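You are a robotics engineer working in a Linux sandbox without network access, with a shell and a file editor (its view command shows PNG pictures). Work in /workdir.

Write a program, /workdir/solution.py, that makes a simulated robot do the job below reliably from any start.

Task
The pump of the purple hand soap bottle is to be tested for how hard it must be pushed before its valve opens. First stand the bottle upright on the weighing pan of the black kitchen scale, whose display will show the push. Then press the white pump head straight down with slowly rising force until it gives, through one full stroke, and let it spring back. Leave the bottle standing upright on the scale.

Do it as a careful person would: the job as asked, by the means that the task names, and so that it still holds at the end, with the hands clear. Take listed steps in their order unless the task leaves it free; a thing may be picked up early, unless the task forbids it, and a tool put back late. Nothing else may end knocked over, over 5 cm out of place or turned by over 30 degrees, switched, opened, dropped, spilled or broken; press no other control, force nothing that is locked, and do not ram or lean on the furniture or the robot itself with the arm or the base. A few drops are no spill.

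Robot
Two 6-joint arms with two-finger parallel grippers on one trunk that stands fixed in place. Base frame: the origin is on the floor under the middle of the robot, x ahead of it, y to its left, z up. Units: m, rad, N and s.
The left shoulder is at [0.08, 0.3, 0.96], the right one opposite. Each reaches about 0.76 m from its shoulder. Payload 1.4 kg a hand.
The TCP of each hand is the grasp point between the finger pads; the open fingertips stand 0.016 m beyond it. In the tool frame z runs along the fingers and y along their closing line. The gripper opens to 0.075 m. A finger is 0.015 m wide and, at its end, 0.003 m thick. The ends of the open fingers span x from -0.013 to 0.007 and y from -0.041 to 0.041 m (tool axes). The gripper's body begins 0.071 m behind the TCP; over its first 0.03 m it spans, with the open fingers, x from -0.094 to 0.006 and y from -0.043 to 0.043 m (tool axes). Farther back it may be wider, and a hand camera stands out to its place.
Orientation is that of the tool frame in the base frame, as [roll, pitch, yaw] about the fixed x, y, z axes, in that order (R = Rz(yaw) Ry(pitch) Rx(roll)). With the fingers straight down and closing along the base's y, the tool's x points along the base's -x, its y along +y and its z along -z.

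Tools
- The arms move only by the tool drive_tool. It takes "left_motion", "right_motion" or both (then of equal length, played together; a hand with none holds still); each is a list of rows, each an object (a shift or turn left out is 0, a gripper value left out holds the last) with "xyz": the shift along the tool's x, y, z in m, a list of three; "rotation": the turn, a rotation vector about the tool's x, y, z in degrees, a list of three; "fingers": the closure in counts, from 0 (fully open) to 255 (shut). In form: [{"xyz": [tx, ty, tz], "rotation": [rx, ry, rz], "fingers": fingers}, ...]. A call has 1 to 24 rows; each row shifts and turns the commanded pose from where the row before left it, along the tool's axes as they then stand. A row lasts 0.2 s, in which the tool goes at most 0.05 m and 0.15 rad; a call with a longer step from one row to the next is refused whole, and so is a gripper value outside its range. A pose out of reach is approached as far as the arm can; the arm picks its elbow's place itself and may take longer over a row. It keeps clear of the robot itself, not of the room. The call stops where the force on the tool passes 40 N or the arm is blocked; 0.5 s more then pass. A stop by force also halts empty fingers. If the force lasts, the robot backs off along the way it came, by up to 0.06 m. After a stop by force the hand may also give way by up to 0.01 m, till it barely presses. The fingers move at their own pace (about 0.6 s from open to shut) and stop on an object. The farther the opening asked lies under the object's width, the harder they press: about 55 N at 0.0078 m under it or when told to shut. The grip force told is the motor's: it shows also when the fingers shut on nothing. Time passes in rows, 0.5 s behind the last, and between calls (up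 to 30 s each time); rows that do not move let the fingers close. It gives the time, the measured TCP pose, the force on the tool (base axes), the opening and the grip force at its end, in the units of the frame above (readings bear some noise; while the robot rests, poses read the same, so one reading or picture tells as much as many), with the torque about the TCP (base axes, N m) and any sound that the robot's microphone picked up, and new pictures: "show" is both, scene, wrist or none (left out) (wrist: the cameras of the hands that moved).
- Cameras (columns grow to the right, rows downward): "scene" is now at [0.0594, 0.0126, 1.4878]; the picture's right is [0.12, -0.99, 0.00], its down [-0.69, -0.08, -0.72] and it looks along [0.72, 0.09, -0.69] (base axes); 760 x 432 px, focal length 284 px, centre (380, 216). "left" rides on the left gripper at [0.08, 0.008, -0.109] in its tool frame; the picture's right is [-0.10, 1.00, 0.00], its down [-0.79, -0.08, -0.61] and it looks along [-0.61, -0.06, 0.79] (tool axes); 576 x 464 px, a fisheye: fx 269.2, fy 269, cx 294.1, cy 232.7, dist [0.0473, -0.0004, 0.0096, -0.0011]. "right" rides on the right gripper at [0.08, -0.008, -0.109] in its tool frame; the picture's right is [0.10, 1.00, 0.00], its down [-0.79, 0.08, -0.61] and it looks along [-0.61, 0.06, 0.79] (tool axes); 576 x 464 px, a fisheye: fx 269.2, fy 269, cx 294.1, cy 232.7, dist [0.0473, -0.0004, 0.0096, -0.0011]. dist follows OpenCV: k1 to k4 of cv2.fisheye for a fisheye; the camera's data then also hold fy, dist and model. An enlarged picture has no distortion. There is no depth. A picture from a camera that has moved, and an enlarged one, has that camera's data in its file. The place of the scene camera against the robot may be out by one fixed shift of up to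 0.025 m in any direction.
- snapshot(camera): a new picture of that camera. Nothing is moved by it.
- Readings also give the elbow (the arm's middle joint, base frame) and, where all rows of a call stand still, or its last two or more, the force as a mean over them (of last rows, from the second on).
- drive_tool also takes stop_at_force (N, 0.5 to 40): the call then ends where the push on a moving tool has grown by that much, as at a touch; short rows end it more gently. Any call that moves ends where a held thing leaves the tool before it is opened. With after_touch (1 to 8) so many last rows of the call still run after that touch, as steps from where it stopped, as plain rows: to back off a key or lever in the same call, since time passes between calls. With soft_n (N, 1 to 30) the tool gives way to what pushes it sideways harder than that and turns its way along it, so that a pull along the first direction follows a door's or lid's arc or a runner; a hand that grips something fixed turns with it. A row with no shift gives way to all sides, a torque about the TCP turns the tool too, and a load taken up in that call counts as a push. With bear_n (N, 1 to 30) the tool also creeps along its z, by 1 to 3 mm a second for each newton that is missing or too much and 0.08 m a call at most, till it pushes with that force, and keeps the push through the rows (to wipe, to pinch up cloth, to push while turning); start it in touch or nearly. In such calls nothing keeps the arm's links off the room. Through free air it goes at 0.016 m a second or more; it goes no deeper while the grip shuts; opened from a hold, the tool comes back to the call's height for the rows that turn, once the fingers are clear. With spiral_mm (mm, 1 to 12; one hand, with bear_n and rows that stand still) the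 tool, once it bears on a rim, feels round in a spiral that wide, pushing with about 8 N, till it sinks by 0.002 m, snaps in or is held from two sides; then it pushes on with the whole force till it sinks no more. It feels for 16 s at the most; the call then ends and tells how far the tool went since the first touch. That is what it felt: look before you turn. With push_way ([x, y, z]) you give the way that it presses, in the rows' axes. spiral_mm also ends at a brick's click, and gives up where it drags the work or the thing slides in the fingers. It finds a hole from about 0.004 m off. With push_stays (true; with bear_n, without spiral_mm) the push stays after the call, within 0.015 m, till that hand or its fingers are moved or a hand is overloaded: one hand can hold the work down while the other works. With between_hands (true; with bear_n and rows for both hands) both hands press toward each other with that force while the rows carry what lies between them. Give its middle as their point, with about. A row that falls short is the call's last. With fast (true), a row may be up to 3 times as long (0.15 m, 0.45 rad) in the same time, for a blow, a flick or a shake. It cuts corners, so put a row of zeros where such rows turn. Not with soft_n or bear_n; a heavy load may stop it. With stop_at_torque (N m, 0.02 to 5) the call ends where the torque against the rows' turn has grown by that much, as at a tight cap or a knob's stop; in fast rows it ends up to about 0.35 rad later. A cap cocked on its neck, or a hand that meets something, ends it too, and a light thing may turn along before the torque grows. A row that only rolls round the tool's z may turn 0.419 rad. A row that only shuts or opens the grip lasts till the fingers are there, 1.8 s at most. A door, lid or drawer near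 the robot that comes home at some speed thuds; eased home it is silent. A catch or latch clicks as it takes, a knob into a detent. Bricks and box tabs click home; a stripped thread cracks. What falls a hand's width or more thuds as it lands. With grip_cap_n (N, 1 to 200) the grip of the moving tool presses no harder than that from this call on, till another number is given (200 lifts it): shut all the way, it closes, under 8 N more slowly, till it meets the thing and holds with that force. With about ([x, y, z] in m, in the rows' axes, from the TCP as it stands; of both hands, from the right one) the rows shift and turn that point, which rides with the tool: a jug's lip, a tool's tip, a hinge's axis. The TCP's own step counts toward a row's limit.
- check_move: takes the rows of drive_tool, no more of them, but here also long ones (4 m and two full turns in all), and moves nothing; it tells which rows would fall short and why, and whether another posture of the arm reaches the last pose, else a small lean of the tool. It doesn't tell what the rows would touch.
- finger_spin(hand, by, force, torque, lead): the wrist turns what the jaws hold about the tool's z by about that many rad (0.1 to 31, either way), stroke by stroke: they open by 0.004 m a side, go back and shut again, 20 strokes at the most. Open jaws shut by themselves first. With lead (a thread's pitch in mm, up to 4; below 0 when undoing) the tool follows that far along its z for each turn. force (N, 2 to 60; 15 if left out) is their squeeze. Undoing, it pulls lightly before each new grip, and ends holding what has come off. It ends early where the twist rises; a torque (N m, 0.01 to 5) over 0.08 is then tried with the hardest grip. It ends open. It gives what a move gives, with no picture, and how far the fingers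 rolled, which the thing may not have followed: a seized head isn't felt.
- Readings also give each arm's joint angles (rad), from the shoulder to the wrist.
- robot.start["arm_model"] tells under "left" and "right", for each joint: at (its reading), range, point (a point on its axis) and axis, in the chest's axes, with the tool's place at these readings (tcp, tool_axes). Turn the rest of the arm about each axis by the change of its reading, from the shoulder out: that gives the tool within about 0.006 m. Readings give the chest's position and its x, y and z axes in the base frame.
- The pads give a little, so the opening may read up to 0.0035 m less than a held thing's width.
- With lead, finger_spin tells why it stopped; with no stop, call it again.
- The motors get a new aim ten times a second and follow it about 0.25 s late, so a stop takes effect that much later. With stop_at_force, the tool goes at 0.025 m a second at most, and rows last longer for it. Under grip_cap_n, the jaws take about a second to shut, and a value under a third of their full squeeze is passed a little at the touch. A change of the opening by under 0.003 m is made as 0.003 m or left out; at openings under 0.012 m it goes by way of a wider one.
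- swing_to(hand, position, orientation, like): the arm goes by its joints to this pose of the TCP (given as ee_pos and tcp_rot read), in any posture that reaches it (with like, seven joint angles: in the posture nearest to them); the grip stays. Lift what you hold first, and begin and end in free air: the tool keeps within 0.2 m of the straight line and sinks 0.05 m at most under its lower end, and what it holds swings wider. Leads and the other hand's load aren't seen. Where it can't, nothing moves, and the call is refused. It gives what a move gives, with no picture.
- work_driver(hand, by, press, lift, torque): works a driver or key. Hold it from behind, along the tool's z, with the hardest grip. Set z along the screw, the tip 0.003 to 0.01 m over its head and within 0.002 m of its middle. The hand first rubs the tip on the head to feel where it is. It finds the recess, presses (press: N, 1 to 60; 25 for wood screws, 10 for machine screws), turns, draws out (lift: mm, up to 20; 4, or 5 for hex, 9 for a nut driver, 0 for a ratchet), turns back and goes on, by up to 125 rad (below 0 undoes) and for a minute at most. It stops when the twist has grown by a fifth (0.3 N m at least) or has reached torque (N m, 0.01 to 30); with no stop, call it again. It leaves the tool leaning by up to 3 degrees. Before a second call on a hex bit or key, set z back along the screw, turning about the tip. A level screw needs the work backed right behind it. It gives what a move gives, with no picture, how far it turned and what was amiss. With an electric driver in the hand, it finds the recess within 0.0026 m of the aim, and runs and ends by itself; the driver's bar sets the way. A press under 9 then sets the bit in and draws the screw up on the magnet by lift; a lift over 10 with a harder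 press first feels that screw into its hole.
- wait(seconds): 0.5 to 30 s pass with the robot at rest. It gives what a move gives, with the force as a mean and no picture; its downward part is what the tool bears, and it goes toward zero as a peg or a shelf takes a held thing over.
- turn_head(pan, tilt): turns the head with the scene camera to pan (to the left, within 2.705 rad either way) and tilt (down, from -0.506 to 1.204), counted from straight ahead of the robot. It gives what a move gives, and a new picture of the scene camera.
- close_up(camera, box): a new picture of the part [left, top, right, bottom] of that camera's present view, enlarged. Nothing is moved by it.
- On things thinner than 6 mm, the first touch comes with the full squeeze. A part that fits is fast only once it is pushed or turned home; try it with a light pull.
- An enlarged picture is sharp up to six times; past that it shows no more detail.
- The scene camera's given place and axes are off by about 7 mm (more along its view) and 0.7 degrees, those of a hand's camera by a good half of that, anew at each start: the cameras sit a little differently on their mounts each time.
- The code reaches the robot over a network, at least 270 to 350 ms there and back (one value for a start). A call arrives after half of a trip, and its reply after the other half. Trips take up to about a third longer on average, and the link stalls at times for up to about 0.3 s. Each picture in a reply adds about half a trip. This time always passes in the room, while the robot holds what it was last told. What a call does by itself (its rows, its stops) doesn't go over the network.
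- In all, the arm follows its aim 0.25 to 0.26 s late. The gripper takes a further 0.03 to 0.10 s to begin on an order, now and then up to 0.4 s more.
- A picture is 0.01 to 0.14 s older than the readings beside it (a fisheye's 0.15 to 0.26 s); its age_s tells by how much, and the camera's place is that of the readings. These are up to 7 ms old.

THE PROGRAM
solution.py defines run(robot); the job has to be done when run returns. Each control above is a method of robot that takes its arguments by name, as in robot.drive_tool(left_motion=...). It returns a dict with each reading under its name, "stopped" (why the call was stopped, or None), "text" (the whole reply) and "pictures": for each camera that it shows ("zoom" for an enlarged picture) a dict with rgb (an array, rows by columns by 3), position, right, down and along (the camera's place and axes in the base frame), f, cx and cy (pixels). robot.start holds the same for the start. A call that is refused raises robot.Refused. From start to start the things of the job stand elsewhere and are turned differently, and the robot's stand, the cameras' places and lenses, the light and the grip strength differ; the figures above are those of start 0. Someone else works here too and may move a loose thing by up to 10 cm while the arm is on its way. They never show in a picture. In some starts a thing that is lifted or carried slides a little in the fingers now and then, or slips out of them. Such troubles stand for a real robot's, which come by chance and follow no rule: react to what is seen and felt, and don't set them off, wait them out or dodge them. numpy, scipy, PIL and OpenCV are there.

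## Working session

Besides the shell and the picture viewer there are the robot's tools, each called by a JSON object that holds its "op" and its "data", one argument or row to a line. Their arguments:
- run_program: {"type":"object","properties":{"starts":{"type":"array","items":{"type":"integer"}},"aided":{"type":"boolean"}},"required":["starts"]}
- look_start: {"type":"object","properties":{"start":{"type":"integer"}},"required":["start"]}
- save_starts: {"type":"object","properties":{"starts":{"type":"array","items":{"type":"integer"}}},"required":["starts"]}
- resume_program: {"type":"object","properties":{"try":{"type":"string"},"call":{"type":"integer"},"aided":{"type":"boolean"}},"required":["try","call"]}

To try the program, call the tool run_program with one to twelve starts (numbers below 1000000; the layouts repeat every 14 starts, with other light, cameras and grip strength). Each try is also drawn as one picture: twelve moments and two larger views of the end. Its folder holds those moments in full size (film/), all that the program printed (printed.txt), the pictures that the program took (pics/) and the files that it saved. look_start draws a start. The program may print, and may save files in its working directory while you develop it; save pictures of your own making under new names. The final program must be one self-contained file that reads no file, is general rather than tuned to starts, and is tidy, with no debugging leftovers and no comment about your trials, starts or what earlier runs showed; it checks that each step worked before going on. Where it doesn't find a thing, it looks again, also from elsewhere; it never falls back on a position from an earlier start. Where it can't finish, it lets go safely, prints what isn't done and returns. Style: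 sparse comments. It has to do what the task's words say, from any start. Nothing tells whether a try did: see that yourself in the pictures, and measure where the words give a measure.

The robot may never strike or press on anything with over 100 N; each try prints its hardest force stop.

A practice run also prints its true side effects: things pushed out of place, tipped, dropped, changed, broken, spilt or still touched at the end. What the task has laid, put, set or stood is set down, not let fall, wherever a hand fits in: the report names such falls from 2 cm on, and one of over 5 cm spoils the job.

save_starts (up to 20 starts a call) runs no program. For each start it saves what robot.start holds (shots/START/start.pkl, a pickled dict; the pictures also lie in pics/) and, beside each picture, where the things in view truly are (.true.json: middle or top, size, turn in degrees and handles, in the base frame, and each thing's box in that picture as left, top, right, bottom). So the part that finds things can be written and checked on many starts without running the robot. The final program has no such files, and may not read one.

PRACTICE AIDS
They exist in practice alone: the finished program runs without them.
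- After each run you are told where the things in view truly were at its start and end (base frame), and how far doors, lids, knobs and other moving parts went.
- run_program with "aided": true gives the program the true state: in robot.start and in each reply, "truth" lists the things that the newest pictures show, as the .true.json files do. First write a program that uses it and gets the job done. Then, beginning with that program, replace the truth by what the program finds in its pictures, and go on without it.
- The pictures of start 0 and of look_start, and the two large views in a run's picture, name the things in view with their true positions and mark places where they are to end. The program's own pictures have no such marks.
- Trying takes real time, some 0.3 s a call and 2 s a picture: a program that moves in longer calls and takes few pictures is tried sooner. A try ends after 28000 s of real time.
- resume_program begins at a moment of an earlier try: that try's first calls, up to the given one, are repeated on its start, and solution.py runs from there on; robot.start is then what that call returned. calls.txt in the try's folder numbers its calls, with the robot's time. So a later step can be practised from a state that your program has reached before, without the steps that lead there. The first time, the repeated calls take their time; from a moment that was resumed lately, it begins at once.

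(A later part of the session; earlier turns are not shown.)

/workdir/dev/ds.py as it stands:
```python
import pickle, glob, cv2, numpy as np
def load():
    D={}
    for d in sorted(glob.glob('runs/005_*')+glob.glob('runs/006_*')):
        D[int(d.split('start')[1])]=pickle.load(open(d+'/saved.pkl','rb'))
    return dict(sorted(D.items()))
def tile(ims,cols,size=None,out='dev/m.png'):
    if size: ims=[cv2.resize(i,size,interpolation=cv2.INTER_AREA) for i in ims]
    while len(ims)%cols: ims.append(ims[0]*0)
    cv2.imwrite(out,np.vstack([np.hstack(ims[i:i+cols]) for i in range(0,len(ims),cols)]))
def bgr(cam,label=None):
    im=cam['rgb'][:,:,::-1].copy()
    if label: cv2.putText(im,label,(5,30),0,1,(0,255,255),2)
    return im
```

```bash
cd /workdir; cut -c1-200 runs/020_start21/log.txt | grep -v '^left'; ls runs/020_start21/pics; python3 - <<'E'
import cv2,glob,sys
sys.path.insert(0,'dev')
from ds import tile
f=sorted(glob.glob('runs/020_start21/pics/*_right.png'))
tile([cv2.imread(x) for x in f[-6:]],3)
E
```

```text
go        r t=83.1 p=[ 0.7077 -0.125   1.0725] e= lag=0 pitch=0.3 L=0.0 Fz=-0.7 w=0.0331 | ([0.699, -0.13, 0.997], -90.0, 0) -0.0 
40.9
bear      r t=84.9 p=[ 0.7081 -0.1247  1.0751] e= lag=62 pitch=-0.1 L=4.6 Fz=-5.1 w=0.0328 | ([0.699, -0.129, 0.997], -89.0, 0) -0.0 
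up        r t=86.1 p=[ 0.7091 -0.1248  1.0828] e= lag=73 pitch=-0.4 L=4.6 Fz=-5.7 w=0.0328 | ([0.701, -0.128, 1.004], -89.0, 0) -0.0 
40.5
t: 88.4
right_ee_pos: [0.7107, -0.1229, 1.0989]
right_tcp_rot: [1.068, 1.494, 1.337]
right_contact_force: [-0.1, -0.4, 0.1]
right_wrist_torque: [0.0, -0.1, -0.03]
right_gripper_width: 0.0113
right_gripper_force: 43.8
right_joint angles: [0.26, 0.663, 0.0, 1.285, -0.414, 1.562, 0.068]
right_elbow: [0.2361, -0.2531, 1.168]
right joints allow a turn about the tool's z of: [1.92, -2.094]
chest position: [-0.0002, -0.0, 0.9601]
chest axes: [[1.0, 0.0, 0.0], [0.0, 1.0, 0.0], [0.0, 0.0, 1.0]]
head pan, tilt: [-0.002, 0.799]
stopped in row 2 (right hand): the held thing left the tool; the commanded pose is now the measured one
slip      r t=88.4 p=[ 0.7107 -0.1229  1.0989] e= lag=0 pitch=-2.1 L=0.0 Fz=0.1 w=0.0113 | ([0.692, -0.126, 0.999], -73.0, 8) -0.0 
wait      r t=89.9 p=[ 0.7107 -0.1229  1.0989] e= lag=0 pitch=-2.1 L=0.0 Fz=0.2 w=0.0113 | ([0.692, -0.126, 0.999], -73.0, 8) -0.0 
43.8
wait      r t=91.2 p=[ 0.7107 -0.1228  1.0989] e= lag=0 pitch=-2.1 L=0.0 Fz=0.4 w=0.0113 | ([0.692, -0.126, 0.999], -73.0, 8) -0.0 
43.1
wait      r t=92.5 p=[ 0.7106 -0.1228  1.0989] e= lag=0 pitch=-2.1 L=0.0 Fz=0.9 w=0.0113 | ([0.692, -0.126, 0.999], -73.0, 8) -0.0 
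44.0
059_zoom.json
059_zoom.png
062_right.json
062_right.png
063_right.json
063_right.png
068_right.json
068_right.png
069_scene.json
069_scene.png
```

View /workdir/dev/m.png

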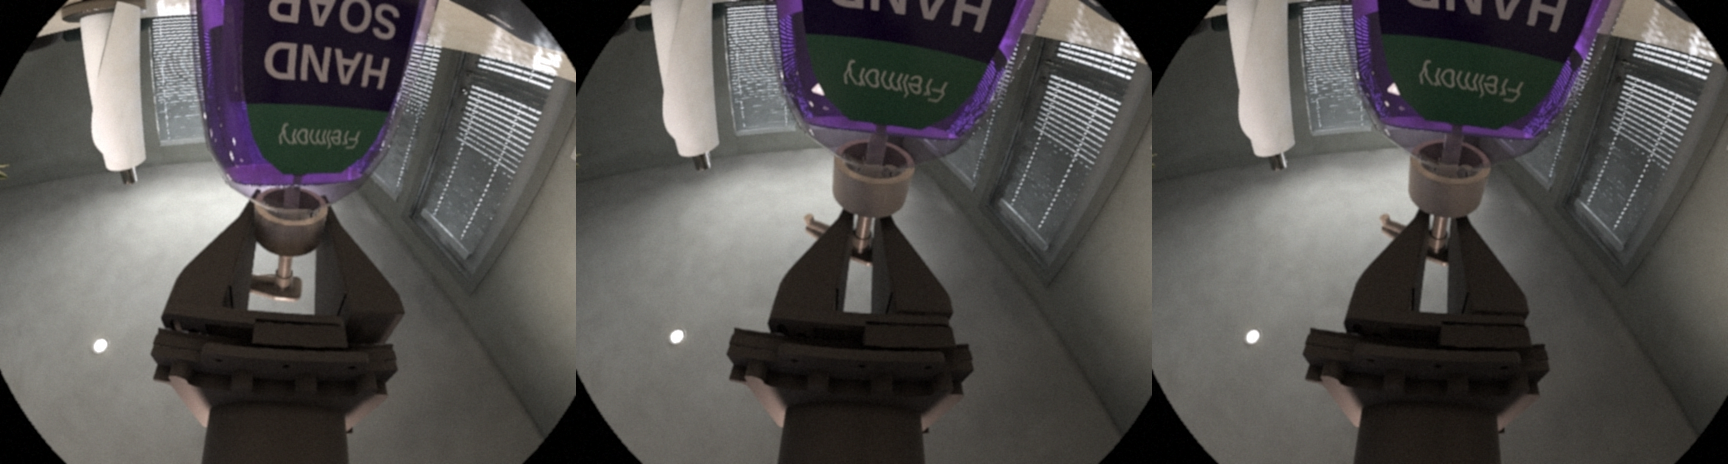

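```bash
cd /workdir; cat dev/build.sh; wc -l dev/parts/*; cat dev/parts/a_head.py dev/parts/b_vision.py
```

```text
#!/bin/bash
cd /workdir; P="dev/parts/a_head.py dev/parts/b_vision.py dev/parts/b_scene.py dev/parts/c_arm.py dev/parts/d_hand.py dev/parts/e_job.py"
if [ "$1" = final ]; then cat $P | grep -v '#DBG' > solution.py; else cat $P dev/dbg2.py "$@" > solution.py; fi
python3 -m py_compile solution.py; rm -rf __pycache__
   42 dev/parts/a_head.py
   64 dev/parts/b_scene.py
  230 dev/parts/b_vision.py
  164 dev/parts/c_arm.py
  232 dev/parts/d_hand.py
  153 dev/parts/e_job.py
  885 total
"""Stand the soap bottle on the kitchen scale, then press its pump through one slow stroke."""
import cv2
import numpy as np
from scipy.spatial.transform import Rotation

UP = np.array([0.0, 0.0, 1.0])
WORKTOP = 0.92      # where the search for the scale begins
PAN = 0.018         # the pan over the worktop
COLLAR = 0.159      # the middle of the pump's collar over the bottle's foot
HEAD = 0.055        # the top of the pump head over the middle of the collar
STROKE = 0.013
WEIGHT = 4.6
HARDEST = 24.0


class Trouble(Exception):
    """A step that could not be done."""


def unit(v):
    return v / np.maximum(np.linalg.norm(v, axis=-1, keepdims=True), 1e-12)


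def turn(rotvec):
    return Rotation.from_rotvec(rotvec).as_matrix()


def rotvec(matrix):
    return Rotation.from_matrix(matrix).as_rotvec()


def heading(v):
    return np.arctan2(v[1], v[0])


def facing(yaw, pitch=0.0):
    """Tool axes with the fingers toward yaw, closing level, dipped by pitch."""
    z = np.array([np.cos(yaw) * np.cos(pitch), np.sin(yaw) * np.cos(pitch), -np.sin(pitch)])
    y = np.array([-np.sin(yaw), np.cos(yaw), 0.0])
    return np.c_[np.cross(y, z), y, z]


class View:
    """A picture with the place and the lens of its camera."""

    def __init__(self, rgb, origin, axes, focal, centre, dist=None):
        self.rgb, self.origin, self.axes = rgb, np.array(origin), np.array(axes)
        self.focal, self.centre, self.dist = np.array(focal), np.array(centre), dist

    @classmethod
    def of(cls, picture):
        return cls(picture["rgb"], picture["position"], [picture[k] for k in ("right", "down", "along")],
                   (picture["f"], picture.get("fy", picture["f"])), (picture["cx"], picture["cy"]),
                   picture["dist"] if picture.get("model") == "fisheye" else None)

    def bent(self, angle):
        return angle * np.polyval(np.r_[self.dist[::-1], 1.0], angle ** 2)

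    def project(self, points):
        d = (points - self.origin) @ self.axes.T
        if self.dist is None:
            return self.centre + self.focal * d[..., :2] / np.maximum(d[..., 2:], 1e-4)
        angle = np.arctan2(np.linalg.norm(d[..., :2], axis=-1, keepdims=True), d[..., 2:])
        return self.centre + self.focal * unit(d[..., :2]) * self.bent(angle)

    def rays(self, pixels):
        d = (pixels - self.centre) / self.focal
        if self.dist is None:
            return unit(np.concatenate([d, np.ones_like(d[..., :1])], -1)) @ self.axes
        angles = np.linspace(0, 1.6, 200)
        angle = np.interp(np.linalg.norm(d, axis=-1, keepdims=True), self.bent(angles), angles)
        return np.concatenate([unit(d) * np.sin(angle), np.cos(angle)], -1) @ self.axes

    def on_level(self, pixels, height):
        rays = self.rays(pixels)
        return self.origin + rays * (height - self.origin[2]) / rays[..., 2:]

    def pixel_size(self, point):
        return np.linalg.norm(point - self.origin) / self.focal[0]

    def resampled(self, point, half, step, axes=None):
        """The surroundings of a point as an upright camera sees them, in pixels of that size."""
        if axes is None:
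            along = unit(point - self.origin)
            right = unit(np.cross(along, UP))
            axes = np.array([right, np.cross(along, right), along])
        d, count = axes @ (point - self.origin), int(half / step)
        new = View(None, self.origin, axes, (d[2] / step,) * 2, count - d[:2] / step)
        grid = np.dstack(np.meshgrid(*[np.arange(2.0 * count + 1)] * 2))
        source = self.project(self.origin + new.rays(grid)).astype(np.float32)
        shrink = np.linalg.norm(source[count, count + 1] - source[count, count])
        rgb = cv2.GaussianBlur(self.rgb.astype(np.float32), (0, 0), max(0.45 * shrink, 0.3))
        new.rgb = cv2.remap(rgb, source, None, cv2.INTER_LINEAR, borderValue=(np.nan,) * 3)
        return new

    def edges(self, blur):
        """Gradients of brightness and hue in units of their noise: rows, columns, channel, direction."""
        red, green, blue = np.moveaxis(np.log(self.rgb + 12.0), 2, 0)
        bands = cv2.GaussianBlur(np.dstack([red + green + blue, red - green, blue - green]), (0, 0), blur)
        grad = np.stack(np.gradient(bands, axis=(1, 0)), -1)
        noise = np.nanpercentile(np.linalg.norm(grad, axis=-1), 35, axis=(0, 1))
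        return np.nan_to_num(grad / (noise[:, None] + 1e-4)).astype(np.float32)


def sample(image, pixels):
    image = image.reshape(*image.shape[:2], -1)
    return np.stack([cv2.remap(np.ascontiguousarray(image[..., k]), pixels.astype(np.float32), None, cv2.INTER_LINEAR)
                     for k in range(image.shape[2])], -1)


def orientations(view, blur=1.0):
    """For each pixel, the doubled angle of its edge, as long as the edge is clear."""
    gx, gy = np.moveaxis(view.edges(0.8), -1, 0)
    field = np.dstack([(gx * gx - gy * gy).sum(2), 2 * (gx * gy).sum(2)])
    return cv2.GaussianBlur(field / ((gx * gx + gy * gy).sum(2)[..., None] + 30.0), (0, 0), blur)


def doubled(normals):
    return np.stack([normals[..., 0] ** 2 - normals[..., 1] ** 2, 2 * normals[..., 0] * normals[..., 1]], -1)


def drum(radius, low, high):
    angles = np.arange(24) * np.pi / 12
    return np.array([[radius * np.cos(a), radius * np.sin(a), z] for z in (low, high) for a in angles])


class Pose:
    """Where a thing stands, and how well its outline agrees with a picture."""

    def __init__(self, pos, rot, stroke=0.0, score=0.0):
        self.pos, self.rot, self.stroke, self.score = pos, rot, stroke, score

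    def stepped(self, step):
        return Pose(self.pos + step[:3], turn(step[3:6]) @ self.rot, self.stroke + step[6])

    def carry(self, points):
        """Model points (x, y, z, share of the stroke) in the base frame."""
        return self.pos + (points[..., :3] - self.stroke * points[..., 3:4] * UP) @ self.rot.T


class Shape:
    """A thing made of convex parts, to be found by its outline."""

    def __init__(self, fixed, sliding=(), spacing=0.001, floor=-np.inf):
        self.parts = [np.c_[part, np.full(len(part), share)]
                      for share, parts in enumerate((fixed, sliding)) for part in parts]
        self.spacing, self.floor = spacing, floor

    def outline(self, view, pose):
        """Points of the outline in the model, with their pixels and outward normals."""
        hulls = []
        for part in self.parts:
            pixels = view.project(pose.carry(part))
            order = cv2.convexHull(pixels.astype(np.float32), returnPoints=False)[:, 0]
            order = np.r_[order, order[0]]
            sides = np.diff(pixels[order], axis=0)
            hulls.append((part[order], pixels[order], unit(sides[:, ::-1] * [1, -1]), np.linalg.norm(sides, axis=1)))
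        found = []
        for own, (corners, pixels, normals, lengths) in enumerate(hulls):
            ends = np.r_[0, np.cumsum(lengths)]
            marks = np.arange(0.5, ends[-1], self.spacing / view.pixel_size(pose.pos))
            points = np.array([np.interp(marks, ends, column) for column in corners.T]).T
            seen = view.project(pose.carry(points))
            free = points[:, 2] > self.floor
            for other, (_, rim, outward, _) in enumerate(hulls):
                if other != own:
                    free &= (seen @ outward.T - (rim[:-1] * outward).sum(1)).max(1) > 0.3
            found.append((points[free], seen[free], normals[np.searchsorted(ends, marks) - 1][free]))
        return [np.concatenate(column) for column in zip(*found)]

    def agreement(self, view, field, pose):
        _, pixels, normals = self.outline(view, pose)
        return float((sample(field, pixels[None])[0] * doubled(normals)).sum(1).mean())

    def search(self, view, field, pose):
        """Slides the outline over the picture and gives the best place."""
        _, pixels, normals = self.outline(view, pose)
        corner = np.floor(pixels.min(0))
        cols, rows = np.round(pixels - corner).astype(int).T
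        template = np.zeros((rows.max() + 1, cols.max() + 1, 2), np.float32)
        np.add.at(template, (rows, cols), doubled(normals) / len(normals))
        _, score, _, at = cv2.minMaxLoc(cv2.matchTemplate(field, template, cv2.TM_CCORR))
        shift = (at - corner) * ((pose.pos - view.origin) @ view.axes[2]) / view.focal
        return Pose(pose.pos + shift @ view.axes[:2], pose.rot, pose.stroke, score)

    def refine(self, view, grad, pose, slack, reaches=(6, 4, 3, 2, 2)):
        """Draws the outline onto the nearest edges; slack is how far each unknown may give."""
        total = np.zeros(7)
        for reach in reaches:
            points, pixels, normals = self.outline(view, pose)
            offsets = np.arange(-reach - 1, reach + 1.01, 0.25)
            lines = pixels[:, None] + offsets[:, None] * normals[:, None]
            across = sample(grad, lines).reshape(len(points), -1, 3, 2) @ normals[:, None, :, None]
            strength = np.linalg.norm(across[..., 0], axis=-1)
            peaks = (strength >= np.roll(strength, 1, 1)) & (strength > np.roll(strength, -1, 1))
            peaks[:, [0, -1]] = False
            best = (peaks * np.sqrt(strength) * np.exp(-(offsets / reach) ** 2)).argmax(1)
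            power = (peaks * strength)[np.arange(len(best)), best] ** 2
            miss, clear = offsets[best], power / (power + 16.0)
            jac = np.array([((view.project(pose.stepped(1e-5 * e).carry(points)) - pixels) * normals).sum(1) / 1e-5
                            for e in np.eye(7)]).T
            step = np.zeros(7)
            for _ in range(5):
                weight = 0.3 * clear / (1 + ((miss - jac @ step) / (0.3 * reach)) ** 2)
                step = np.linalg.solve(jac.T @ (weight[:, None] * jac) + np.diag(slack ** -2.0),
                                       jac.T @ (weight * miss) - total / slack ** 2)
            pose, total = pose.stepped(step), total + step
        pose.score = float((clear * np.exp(-(miss - jac @ step) ** 2)).mean())
        return pose


def pump_shapes():
    """The pump about the middle of its collar, nozzle along x: its round parts, and all of it."""
    neck = [np.r_[drum(0.0175, -0.010, 0.009), drum(0.0168, 0.009, 0.0098)],
            np.r_[drum(0.0105, 0.009, 0.016), drum(0.0098, 0.016, 0.0168)],
            drum(0.0065, 0.016, 0.0207), drum(0.0039, 0.020, 0.0386)]
    socket = drum(0.0053, 0.0386, 0.0496)
    ball = 0.0032 * unit(np.mgrid[-1:2, -1:2, -1:2].reshape(3, -1).T)
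    head = np.concatenate([ball + [x, side * y, 0.0518] for side in (1, -1)
                           for x, y in ((-0.0086, 0.0059), (0.0033, 0.0067), (0.0332, 0.0009))])
    tube = np.r_[drum(0.0022, 0, 0)[:, ::-1] + [0, 0, 0.0464], drum(0.0022, 0, 0)[:, ::-1] + [0.0354, 0, 0.0472]]
    spout = np.r_[drum(0.0026, 0, 0) + [0.0348, 0, 0.0431], drum(0.0026, 0, 0) + [0.0328, 0, 0.0472]]
    return Shape(neck, [socket], floor=-0.0099), Shape(neck, [socket, head, tube, spout], floor=-0.0099)


def finger_shape(opening):
    """The ends of the fingers in the tool frame."""
    parts = []
    for side in (1, -1):
        cuts = [np.array([[0.007, inner, z], [0.007, outer, z], [back, inner, z]]) + [0, opening / 2, 0]
                for z, inner, outer, back in ((0.016, 0, 0.0008, -0.0071), (-0.0126, 0, 0.006, -0.0282),
                                              (-0.030, 0.001, 0.0132, -0.0425))]
        parts += [np.r_[cuts[k], cuts[k + 1]] * [1, side, 1] for k in (0, 1)]
    return Shape(parts, floor=-0.025)


NECK, PUMP = pump_shapes()


def best(poses):
    return max(poses, key=lambda pose: pose.score)


def fit_pump(view, pose, stroke_slack=1e-6):
    """Refines a pose that is right to a millimetre or two."""
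    close = view.resampled(pose.pos + 0.02 * pose.rot[:, 2], 0.06, 0.0003)
    slack = np.array([0.02, 0.02, 0.02, 0.06, 0.06, 0.2, stroke_slack])
    return PUMP.refine(close, close.edges(1.1), pose, slack, (8, 6, 4, 3, 2, 2))


def search_pump(view, guess, half, steps=4):
    """Looks for the upright pump within half of a guess, at several ranges and leans."""
    wide = view.resampled(guess + 0.02 * UP, half + 0.045, 0.0007)
    field = orientations(wide)
    pose = best(NECK.search(wide, field, Pose(view.origin + (guess - view.origin) * scale, turn(wide.axes[2] * lean)))
                for scale in np.exp(0.06 * np.arange(-steps, steps + 1)) for lean in 0.07 * np.arange(1 - steps, steps))
    close = view.resampled(pose.pos + 0.02 * UP, 0.06, 0.00035)
    pose = NECK.refine(close, close.edges(1.0), pose, np.array([0.02, 0.02, 0.02, 0.08, 0.08, 0.01, 1e-6]))
    field = orientations(close, 2.0)
    turned = [Pose(pose.pos, pose.rot @ turn(UP * angle)) for angle in np.arange(0, 2 * np.pi, 0.14)]
    return fit_pump(view, max(turned, key=lambda pose: PUMP.agreement(close, field, pose)))


def search_fingers(view, opening):
    """Where a view, given in the tool frame, shows the tool's own origin."""
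    shape = finger_shape(opening)
    close = view.resampled(np.array([0, 0, -0.005]), 0.085, 0.0005, view.axes)
    field = orientations(close, 1.5)
    pose = best(shape.search(close, field, Pose(view.origin * share, np.eye(3))) for share in 0.015 * np.arange(-6, 7))
    return shape.refine(close, close.edges(1.0), pose, np.array([0.005, 0.005, 0.005, 1e-6, 1e-6, 1e-6, 1e-6]))
```

```bash
cd /workdir; cat dev/parts/b_scene.py dev/parts/c_arm.py
```

```text
def slab(length, width, corner, *heights):
    """Rounded rectangles about the z axis."""
    angles = (np.arange(24) + 0.5) * np.pi / 12
    ways = np.c_[np.cos(angles), np.sin(angles)]
    ring = np.sign(ways) * [length / 2 - corner, width / 2 - corner] + corner * ways
    return np.concatenate([np.c_[ring, np.full(len(ring), z)] for z in heights])


# The scale about the middle of its pan, display toward -x; the soap about the bottle's foot, wide along y.
SCALE_MIDDLE = np.array([-0.018, 0.0, 0.0])
SCALE = Shape([np.r_[slab(0.22, 0.17, 0.02, -0.002, 0), slab(0.209, 0.159, 0.016, -0.01)] + SCALE_MIDDLE], spacing=0.003)
DISPLAY = np.mgrid[-0.111:-0.095:5j, -0.026:0.026:9j, 0:0:1j].reshape(3, -1).T
SOAP = Shape([np.r_[slab(0.041, 0.0806, 0.02, 0.002), slab(0.0432, 0.0809, 0.02, 0.034),
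                    slab(0.041, 0.074, 0.02, 0.105), slab(0.043, 0.06, 0.017, 0.129)],
              drum(0.0175, 0.149, 0.168)], spacing=0.002)
FROM_ABOVE = np.array([[0.0, -1, 0], [-1, 0, 0], [0, 0, -1]])


def brightness(view, points):
    return sample(view.rgb.astype(np.float32), view.project(points)[None])[0].sum(1)


def search_scale(view, middle, half, yaws, ranges, height_slack):
    """The scale's best place within half of a point."""
    top = view.resampled(middle, half + 0.15, 0.004, FROM_ABOVE)
    field = orientations(top)
    pose = best(SCALE.search(top, field, Pose(view.origin + (middle - view.origin) * share, turn(UP * yaw)))
                for yaw in yaws for share in ranges)
    top = view.resampled(pose.pos, 0.2, 0.002, FROM_ABOVE)
    slack = np.array([0.02, 0.02, height_slack, 1e-6, 1e-6, 0.1, 1e-6])
    return SCALE.refine(top, top.edges(1.0), pose, slack, (4, 3, 2, 2))


def find_scale(view):
    middle = view.on_level(view.centre, WORKTOP)
    pose = search_scale(view, middle, 0.55, np.arange(-1.6, 1.55, 0.08), (0.92, 0.96, 1, 1.04, 1.08), 0.02)
    flipped = Pose(pose.carry(np.r_[2 * SCALE_MIDDLE, 0]), pose.rot @ turn(UP * np.pi), score=pose.score)
    return max(pose, flipped, key=lambda way: np.median(brightness(view, way.pos + DISPLAY @ way.rot.T)))


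def off_scale(scale, points):
    """How far points lie outside the scale's plan; below zero inside it."""
    beyond = np.abs((points - scale.pos) @ scale.rot - SCALE_MIDDLE)[..., :2] - [0.11, 0.085]
    return beyond.max(-1)


def purple_pixel(view):
    red, green, blue = np.moveaxis(np.log(cv2.GaussianBlur(view.rgb.astype(np.float32), (0, 0), 1.0) + 12.0), 2, 0)
    reddish, bluish = red - green - 0.5 * np.median(red - green), blue - green - 0.5 * np.median(blue - green)
    purple = cv2.GaussianBlur(np.clip(np.minimum(2 * reddish, bluish) - 0.12, 0, 0.2), (0, 0), 11)
    _, amount, _, at = cv2.minMaxLoc(purple)
    return np.array(at, float) if amount > 0.006 else None


def search_bottle(view, middle, level):
    """The upright bottle about a point, with its foot at that level."""
    close = view.resampled(middle, 0.135, 0.0012)
    field = orientations(close, 1.2)
    foot = view.on_level(view.project(middle), level + 0.065) - 0.065 * UP
    pose = best(SOAP.search(close, field, Pose(foot, turn(UP * yaw))) for yaw in np.arange(0, np.pi, 0.2))
    pose.pos = view.on_level(view.project(pose.pos), level)
    return SOAP.refine(close, close.edges(1.0), pose, np.array([0.02, 0.02, 1e-6, 1e-6, 1e-6, 0.2, 1e-6]), (4, 3, 2, 2))


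class Arm:
    """One arm, commanded by its joints, which act as springs with dry friction."""

    STIFFNESS = np.array([80.0, 80.0, 80.0, 10.0, 10.0, 10.0])
    FRICTION = np.array([0.005, 0.010, 0.010, 0.007, 0.005, 0.005])

    def __init__(self, robot, hand):
        self.robot, self.hand = robot, hand
        model = robot.start["arm_model"][hand]
        used = np.linalg.norm(model["axis"], axis=1) > 0.5
        chest = np.array(robot.start["chest position"])
        self.home = np.array(model["at"])[used]
        self.limits = np.array(model["range"])[used]
        self.points = np.array(model["point"])[used] + chest
        self.axes = unit(np.array(model["axis"])[used])
        self.home_tcp = np.array(model["tcp"]) + chest
        self.home_tool = turn(rotvec(np.array(model["tool_axes"]).T))
        self.shoulder = self.points[0]
        self.q = self.home
        self.read(robot.start)
        self.sent = self.q.copy()
        self.lift = 0.0
        self.way = np.zeros(6)
        self.lost = False
        self.lag = {1: self.FRICTION.copy(), -1: -self.FRICTION}

    def forward(self, q):
        rot, shift, points, axes = np.eye(3), np.zeros(3), [], []
        for point, axis, step in zip(self.points, self.axes, turn(self.axes * (q - self.home)[:, None])):
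            points.append(rot @ point + shift)
            axes.append(rot @ axis)
            shift = shift + rot @ (point - step @ point)
            rot = rot @ step
        tcp = rot @ self.home_tcp + shift
        return tcp, rot @ self.home_tool, np.vstack([np.cross(axes, tcp - points).T, np.transpose(axes)])

    def inverse(self, pos, rot, q, margin=0.0):
        weight = np.array([1, 1, 1, 0.3, 0.3, 0.3])
        for _ in range(60):
            tcp, tool, jac = self.forward(q)
            miss = weight * np.r_[pos - tcp, rotvec(rot @ tool.T)]
            if np.linalg.norm(miss) < 2e-5:
                break
            jac = weight[:, None] * jac
            step = jac.T @ np.linalg.solve(jac @ jac.T + 5e-5 * np.eye(6), miss)
            step *= min(1.0, 0.3 / max(np.abs(step).max(), 1e-9))
            q = np.clip(q + step, self.limits[:, 0] + margin, self.limits[:, 1] - margin)
        return q, np.linalg.norm(miss)

    def solve(self, pos, rot, q=None):
        q, miss = self.inverse(pos, rot, self.q if q is None else q, 0.01)
        if miss > 0.001:
            raise Trouble(f"the {self.hand} arm does not reach {np.round(pos, 3)}")
        return q

    def reaches(self, pos, rot=None):
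        try:
            return self.solve(pos, self.toward(pos) if rot is None else rot) is not None
        except Trouble:
            return False

    def read(self, reply):
        self.reply = reply
        self.pos = np.array(reply[self.hand + "_ee_pos"])
        self.rot = Rotation.from_euler("xyz", reply[self.hand + "_tcp_rot"]).as_matrix()
        self.width = reply[self.hand + "_gripper_width"]
        self.q = self.inverse(self.pos, self.rot, self.q)[0]

    def span(self, point):
        return np.linalg.norm((point - self.shoulder)[:2])

    def toward(self, point, pitch=0.0):
        return facing(heading(point - self.shoulder), pitch)

    def wind(self, q, lift):
        """The joints' deflection that makes the tool push upward with that force."""
        return self.forward(q)[2][2] * lift / self.STIFFNESS

    def compliance(self, q):
        """How far the command must lie below the tool for each newton of a downward push."""
        return self.forward(q)[2][2] @ self.wind(q, 1.0)

    def send(self, commands, **options):
        """Plays the commanded joint angles, a row for each."""
        pos, rot, _ = self.forward(self.sent)
        rows, ends = [], []
        for goal in commands:
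            begin = ends[-1] if ends else self.sent
            new_pos, new_rot, _ = self.forward(goal)
            parts = int(max(np.linalg.norm(new_pos - pos) / 0.044,
                            np.linalg.norm(rotvec(rot.T @ new_rot)) / 0.135)) + 1
            for k in range(1, parts + 1):
                ends.append(begin + (goal - begin) * k / parts)
                new_pos, new_rot, _ = self.forward(ends[-1])
                rows.append({"xyz": (rot.T @ (new_pos - pos)).tolist(),
                             "rotation": np.degrees(rotvec(rot.T @ new_rot)).tolist()})
                pos, rot = new_pos, new_rot
        for k in range(0, len(rows), 24):
            self.read(self.robot.drive_tool(**{self.hand + "_motion": rows[k:k + 24]}, **options))
            if self.reply["stopped"] or "out of reach" in self.reply["text"]:
                self.sent, self.lift, self.lost = self.q.copy(), 0.0, True
                raise Trouble(f"the {self.hand} arm was stopped: {self.reply['stopped'] or 'out of reach'}")
        self.sent = ends[-1]

    def follow(self, path, learn=0.5, **options):
        """Runs through these joint angles, leading each joint by its friction."""
        begin = last = self.q
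        lead = self.sent - self.q - self.wind(self.q, self.lift)
        commands = []
        for q in path:
            moves = np.abs(q - last) > 0.0015
            self.way = np.where(moves, np.sign(q - last), self.way)
            last = np.where(moves, q, last)
            lead = np.where(moves, np.where(self.way > 0, self.lag[1], self.lag[-1]), lead)
            commands.append(q + self.wind(q, self.lift) + lead)
        self.send(commands, **options)
        miss = np.clip(path[-1] - self.q, -0.012, 0.012) * (not self.lost)
        for way in (1, -1):
            self.lag[way] += learn * miss * ((self.way == way) & (last != begin))

    def settle(self):
        """In free air, recovers the command that a stop has changed."""
        if self.lost:
            self.sent, self.lost = self.q + np.where(self.way > 0, self.lag[1], self.lag[-1]), False

    def shares(self, rows):
        """Eased shares of a move, one for each row."""
        t = np.arange(1, rows + 1) / rows
        return t - 0.7 * np.sin(2 * np.pi * t) / (2 * np.pi)

    def move(self, pos, rot=None, speed=0.08, **options):
        """Moves the tool along a straight line."""
        rot = self.rot if rot is None else rot
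        spin = rotvec(self.rot.T @ rot)
        length = max(np.linalg.norm(pos - self.pos), 0.2 * np.linalg.norm(spin))
        path = [self.q]
        for s in self.shares(int(length / (0.2 * speed)) + 2):
            path.append(self.solve(self.pos + s * (pos - self.pos), self.rot @ turn(s * spin), path[-1]))
        self.follow(path[1:], **options)

    def swing(self, pos, rot, **options):
        """Moves the joints evenly to a pose."""
        goal = self.solve(pos, rot)
        length = max(np.linalg.norm(pos - self.pos) / 0.025, np.abs(goal - self.q).max() / 0.09)
        self.follow([self.q + s * (goal - self.q) for s in self.shares(int(length) + 2)], **options)

    def place(self, pos, rot, speed=0.08, within=0.002):
        """Moves, then trims what the friction left over."""
        self.move(pos, rot, speed)
        for _ in range(3):
            if np.linalg.norm(pos - self.pos) < within:
                break
            self.move(pos, rot, speed, learn=0.8)

    def grip(self, fingers, **options):
        self.read(self.robot.drive_tool(**{self.hand + "_motion": [{"fingers": fingers}]}, **options))

    def bear(self, lift, rows):
        """Brings the upward push of the tool evenly to that force."""
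        change = self.wind(self.q, lift - self.lift)
        self.lift = lift
        self.send([self.sent + change * k / rows for k in range(1, rows + 1)])
```

```bash
cd /workdir; cat dev/parts/d_hand.py
```

```text
def enlarge(robot, camera, view, point, half):
    size = np.array(view.rgb.shape[1::-1])
    reach = np.clip(half / view.pixel_size(point), 20, size[1] // 2 - 1)
    middle = np.clip(view.project(point), reach, size - reach)
    box = np.r_[middle - reach, middle + reach].astype(int).tolist()
    return robot.close_up(camera=camera, box=box)["pictures"]["zoom"]


class Hand(Arm):
    """An arm with its camera. Its places are the motors' readings, which are set right by looking."""

    def __init__(self, robot, hand):
        super().__init__(robot, hand)
        self.lens = View.of(robot.start["pictures"][hand])
        self.lens.origin, self.lens.axes = (self.lens.origin - self.pos) @ self.rot, self.lens.axes @ self.rot
        self.offset, self.calibrated = np.zeros(3), False
        self.tilt = np.eye(3)
        self.bias = np.zeros(3)
        self.held = None
        self.deepest = 0.0

    def level(self, point, pitch=0.0, swerve=0.0):
        """The orientation to command for fingers that truly point level at a place."""
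        return self.tilt @ turn(UP * swerve) @ self.toward(point, pitch)

    def behind(self, point, distance, swerve=0.0):
        distance = min(distance, self.span(point) - 0.25)
        return point - distance * facing(heading(point - self.shoulder) + swerve)[:, 2]

    def park(self):
        if self.pos[2] < 1.02:
            self.move(np.r_[self.pos[:2], 1.025], speed=0.12)
        rot = facing(np.sign(self.shoulder[1]) * 0.45)
        self.swing(np.r_[(self.shoulder + 0.27 * rot[:, 2])[:2], 1.14], rot)
        self.settle()

    def back_off(self, distance):
        """Draws the fingers straight back, as far as the arm's fold allows."""
        way = unit(self.rot[:, 2] * [1, 1, 0])
        for length in np.arange(distance, 0, -0.01):
            if self.reaches(self.pos - length * way, self.rot):
                return self.move(self.pos - length * way)

    def calibrate(self):
        """Measures the camera's place against the open fingers."""
        if not self.calibrated and self.width > 0.07:
            self.lens.rgb = self.robot.snapshot(camera=self.hand)["pictures"][self.hand]["rgb"]
            fingers = search_fingers(self.lens, self.width)
            log('fingers', self.hand, fingers.pos, round(fingers.score, 2))  #DBG
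            if fingers.score > 0.5:
                self.offset, self.calibrated = fingers.pos, True

    def close_up(self, point, half):
        local = (self.tilt @ (point - self.pos)) @ self.rot + self.offset
        view = View.of(enlarge(self.robot, self.hand, self.lens, local, half))
        view.origin = self.pos + (view.origin - self.rot @ self.offset - self.pos) @ self.tilt
        view.axes = view.axes @ self.tilt
        return view

    def find_pump(self, guess, half, known=None):
        """The pump near a guess; a pose that is already known is tried beside the search."""
        found = []
        for wider in (0.0, 0.02):
            view = self.close_up(guess + 0.02 * UP, half + wider + 0.04)
            found.append(search_pump(view, guess, half + wider, 4 if half + wider > 0.03 else 3))
            if known:
                found.append(fit_pump(view, known))
            log('   see', [(((p.pos - guess) * 1000).round(1).tolist(), round(p.score, 2)) for p in found], np.degrees(best(found).rot[:2, 2]).round(1))  #DBG
            if best(found).score > 0.54:
                return best(found)
        raise Trouble(f"the {self.hand} hand does not see the pump")

    def sight(self, guess, half, known=None):
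        """Finds the standing pump, and takes its axis as the true vertical."""
        pump = self.find_pump(guess, half, known)
        if pump.rot[2, 2] < 0.97:
            raise Trouble("the bottle does not stand upright")
        lean = turn(np.cross(UP, pump.rot[:, 2]))
        self.tilt = self.tilt @ lean
        return Pose(self.pos + (pump.pos - self.pos) @ lean, lean.T @ pump.rot, score=pump.score)

    def resight(self, pump, within):
        seen = self.sight(pump.pos, within, pump)
        if np.linalg.norm(seen.pos - pump.pos) > within:
            raise Trouble("the bottle has been moved")
        return seen

    def holds(self):
        return 0.005 < self.width < 0.045

    def grasp(self, pump):
        """Closes in on the collar, look by look, and grips it."""
        for back in (0.10, 0.05, 0.025, 0.0):
            self.place(self.behind(pump.pos, back), self.level(pump.pos))
            say(self, f'in{back}')  #DBG
            pump = self.resight(pump, 0.025 if back > 0.06 else 0.015)
        self.place(pump.pos, self.level(pump.pos))
        self.grip(255, grip_cap_n=45)
        say(self, 'grip', pump.pos)  #DBG
        if not 0.029 < self.width < 0.038:
            raise Trouble("the fingers have not closed on the collar")
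        self.note_hold(self.find_pump(pump.pos, 0.02, pump))
        return pump

    def note_hold(self, pump):
        self.held = Pose(self.rot.T @ self.tilt @ (pump.pos - self.pos), self.rot.T @ self.tilt @ pump.rot)

    def held_pump(self):
        tool = self.tilt.T @ self.rot
        return Pose(self.pos + tool @ self.held.pos, tool @ self.held.rot)

    def check_hold(self):
        """Looks how the bottle sits in the fingers; tells how far it has slid."""
        if not self.holds():
            raise Trouble("the bottle has slipped out of the fingers")
        expected = self.held_pump()
        pump = self.find_pump(expected.pos, 0.02, expected)
        self.note_hold(pump)
        return np.linalg.norm(pump.pos - expected.pos)

    def bottle_to(self, collar, speed=0.07):
        """Carries the held bottle's collar to a place, and minds any slide on the way."""
        for _ in range(3):
            rot = self.level(collar)
            self.place(collar - self.tilt.T @ rot @ self.held.pos, rot, speed, 0.003)
            say(self, 'carry', collar)  #DBG
            if self.check_hold() < 0.004:
                return

    def lower(self):
        """Lowers the bottle until it stands, and eases its weight off the arm."""
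        start, rot = self.pos, self.rot
        for step in range(1, 14):
            before = self.pos[2]
            self.move(np.r_[start[:2], before - 0.007], rot, 0.025, learn=0)
            say(self, 'lower')  #DBG
            if step > 1 and before - self.pos[2] < 0.003:
                before = self.pos[2]
                self.bear(self.lift - 1.0, 3)
                say(self, 'probe')  #DBG
                if before - self.pos[2] < 0.005:
                    return self.bear(0.0, 6)
                self.bear(self.lift + 1.0, 3)
        raise Trouble("the bottle does not come to stand")

    def let_go(self):
        if self.lift:
            self.bear(0.0, 10)
        self.grip(0)
        say(self, 'open')  #DBG
        self.back_off(0.12)

    def stiff_swerve(self, pump):
        """The wrist gives less when the fingers point aside: the angle that is stiff enough and in reach."""
        side = np.sign(pump.rot[:, 0] @ self.toward(pump.pos)[:, 1]) or 1.0
        point = self.behind(pump.pos, -0.008) + (HEAD + 0.03) * UP
        q, found = self.q, 0.0
        for swerve in side * np.arange(0, 1.1, 0.04):
            q, miss = self.inverse(point, self.level(point, 0.06, swerve), q, 0.01)
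            if miss > 0.001 or abs(q[4] - np.pi / 2) > 1.25:
                break
            found = swerve
            if self.compliance(q) < 0.007:
                break
        return found

    def over_head(self, pump, share, back, gap):
        swerve = share * self.stiff_swerve(pump)
        self.place(self.behind(pump.pos, back, swerve) + (HEAD + 0.008 + gap) * UP, self.level(pump.pos, 0.06, swerve))
        say(self, f'ov{share},{gap}')  #DBG

    def poise(self, pump):
        """Brings the shut fingertips just over the pump head, look by look."""
        self.grip(255, grip_cap_n=45)
        for share, back, gap in ((0, 0.11, 0.02), (0.4, 0.06, 0.025), (0.8, 0.03, 0.022), (1, 0.009, 0.012)):
            self.over_head(pump, share, back, gap)
            pump = self.resight(pump, 0.03 if back > 0.05 else 0.02)
        self.over_head(pump, 1, 0.009, 0.005)
        pump = self.resight(pump, 0.008)
        self.over_head(pump, 1, 0.009, 0.004)
        return pump

    def watch_stroke(self, pump, expected):
        """Measures how far the head is down."""
        for _ in range(2):
            view = self.close_up(pump.pos + 0.02 * UP, 0.06)
            seen = best(fit_pump(view, Pose(pump.pos, pump.rot, np.clip(expected + change, 0, STROKE)), 0.01)
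                        for change in (-0.002, 0, 0.002))
            log('   stroke', round(seen.stroke * 1000, 1), round(seen.score, 2), ((seen.pos - pump.pos) * 1000).round(1), np.degrees(seen.rot[:2, 2]).round(1))  #DBG
            if seen.score > 0.5:
                return seen
        raise Trouble("the pump is no longer seen under the fingers")

    def press(self, pump):
        """Pushes harder step by step until the head is all the way down."""
        give, rise = self.compliance(self.q), 1.5
        log('give', give, self.q)  #DBG
        while pump.stroke < STROKE - 0.0004:
            if rise - self.lift > HARDEST:
                raise Trouble("the pump does not go all the way down")
            # The controller drops a push that lags too far behind its command at the end of a call.
            lag = np.linalg.norm(self.forward(self.sent)[0] - self.pos) + rise * give
            if lag * (1 - 0.004 / give) > 0.047:
                return self.press_through(pump)
            self.bear(self.lift - rise, 6)
            say(self, 'press')  #DBG
            pump = self.watch_stroke(pump, pump.stroke + 0.001)
            self.deepest = max(self.deepest, pump.stroke)
        return pump

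    def press_through(self, pump):
        """Does the rest of the stroke within one call, with the force that the part seen so far calls for."""
        if pump.stroke < 0.001:
            raise Trouble("the pump does not give")
        peak = np.clip(-1.3 * self.lift * (STROKE + 0.002) / (pump.stroke + 0.002), 0.8 * HARDEST, HARDEST)
        log('through', peak)  #DBG
        self.deepest = STROKE
        shares = np.r_[np.arange(1, 13) / 12, np.ones(4), np.arange(7, -1, -1) / 8]
        self.send([self.sent - self.wind(self.q, (peak + self.lift) * share) for share in shares], stop_at_force=40)
        say(self, 'through')  #DBG
        seen = self.watch_stroke(pump, pump.stroke + 0.001)
        if seen.stroke < pump.stroke - 0.001:
            raise Trouble("the fingers have slid off the pump head")
        return seen

    def ease_off(self):
        if self.lift:
            self.bear(0.0, 10)
        self.move(self.pos + 0.022 * UP, learn=0)
        say(self, 'off')  #DBG
```

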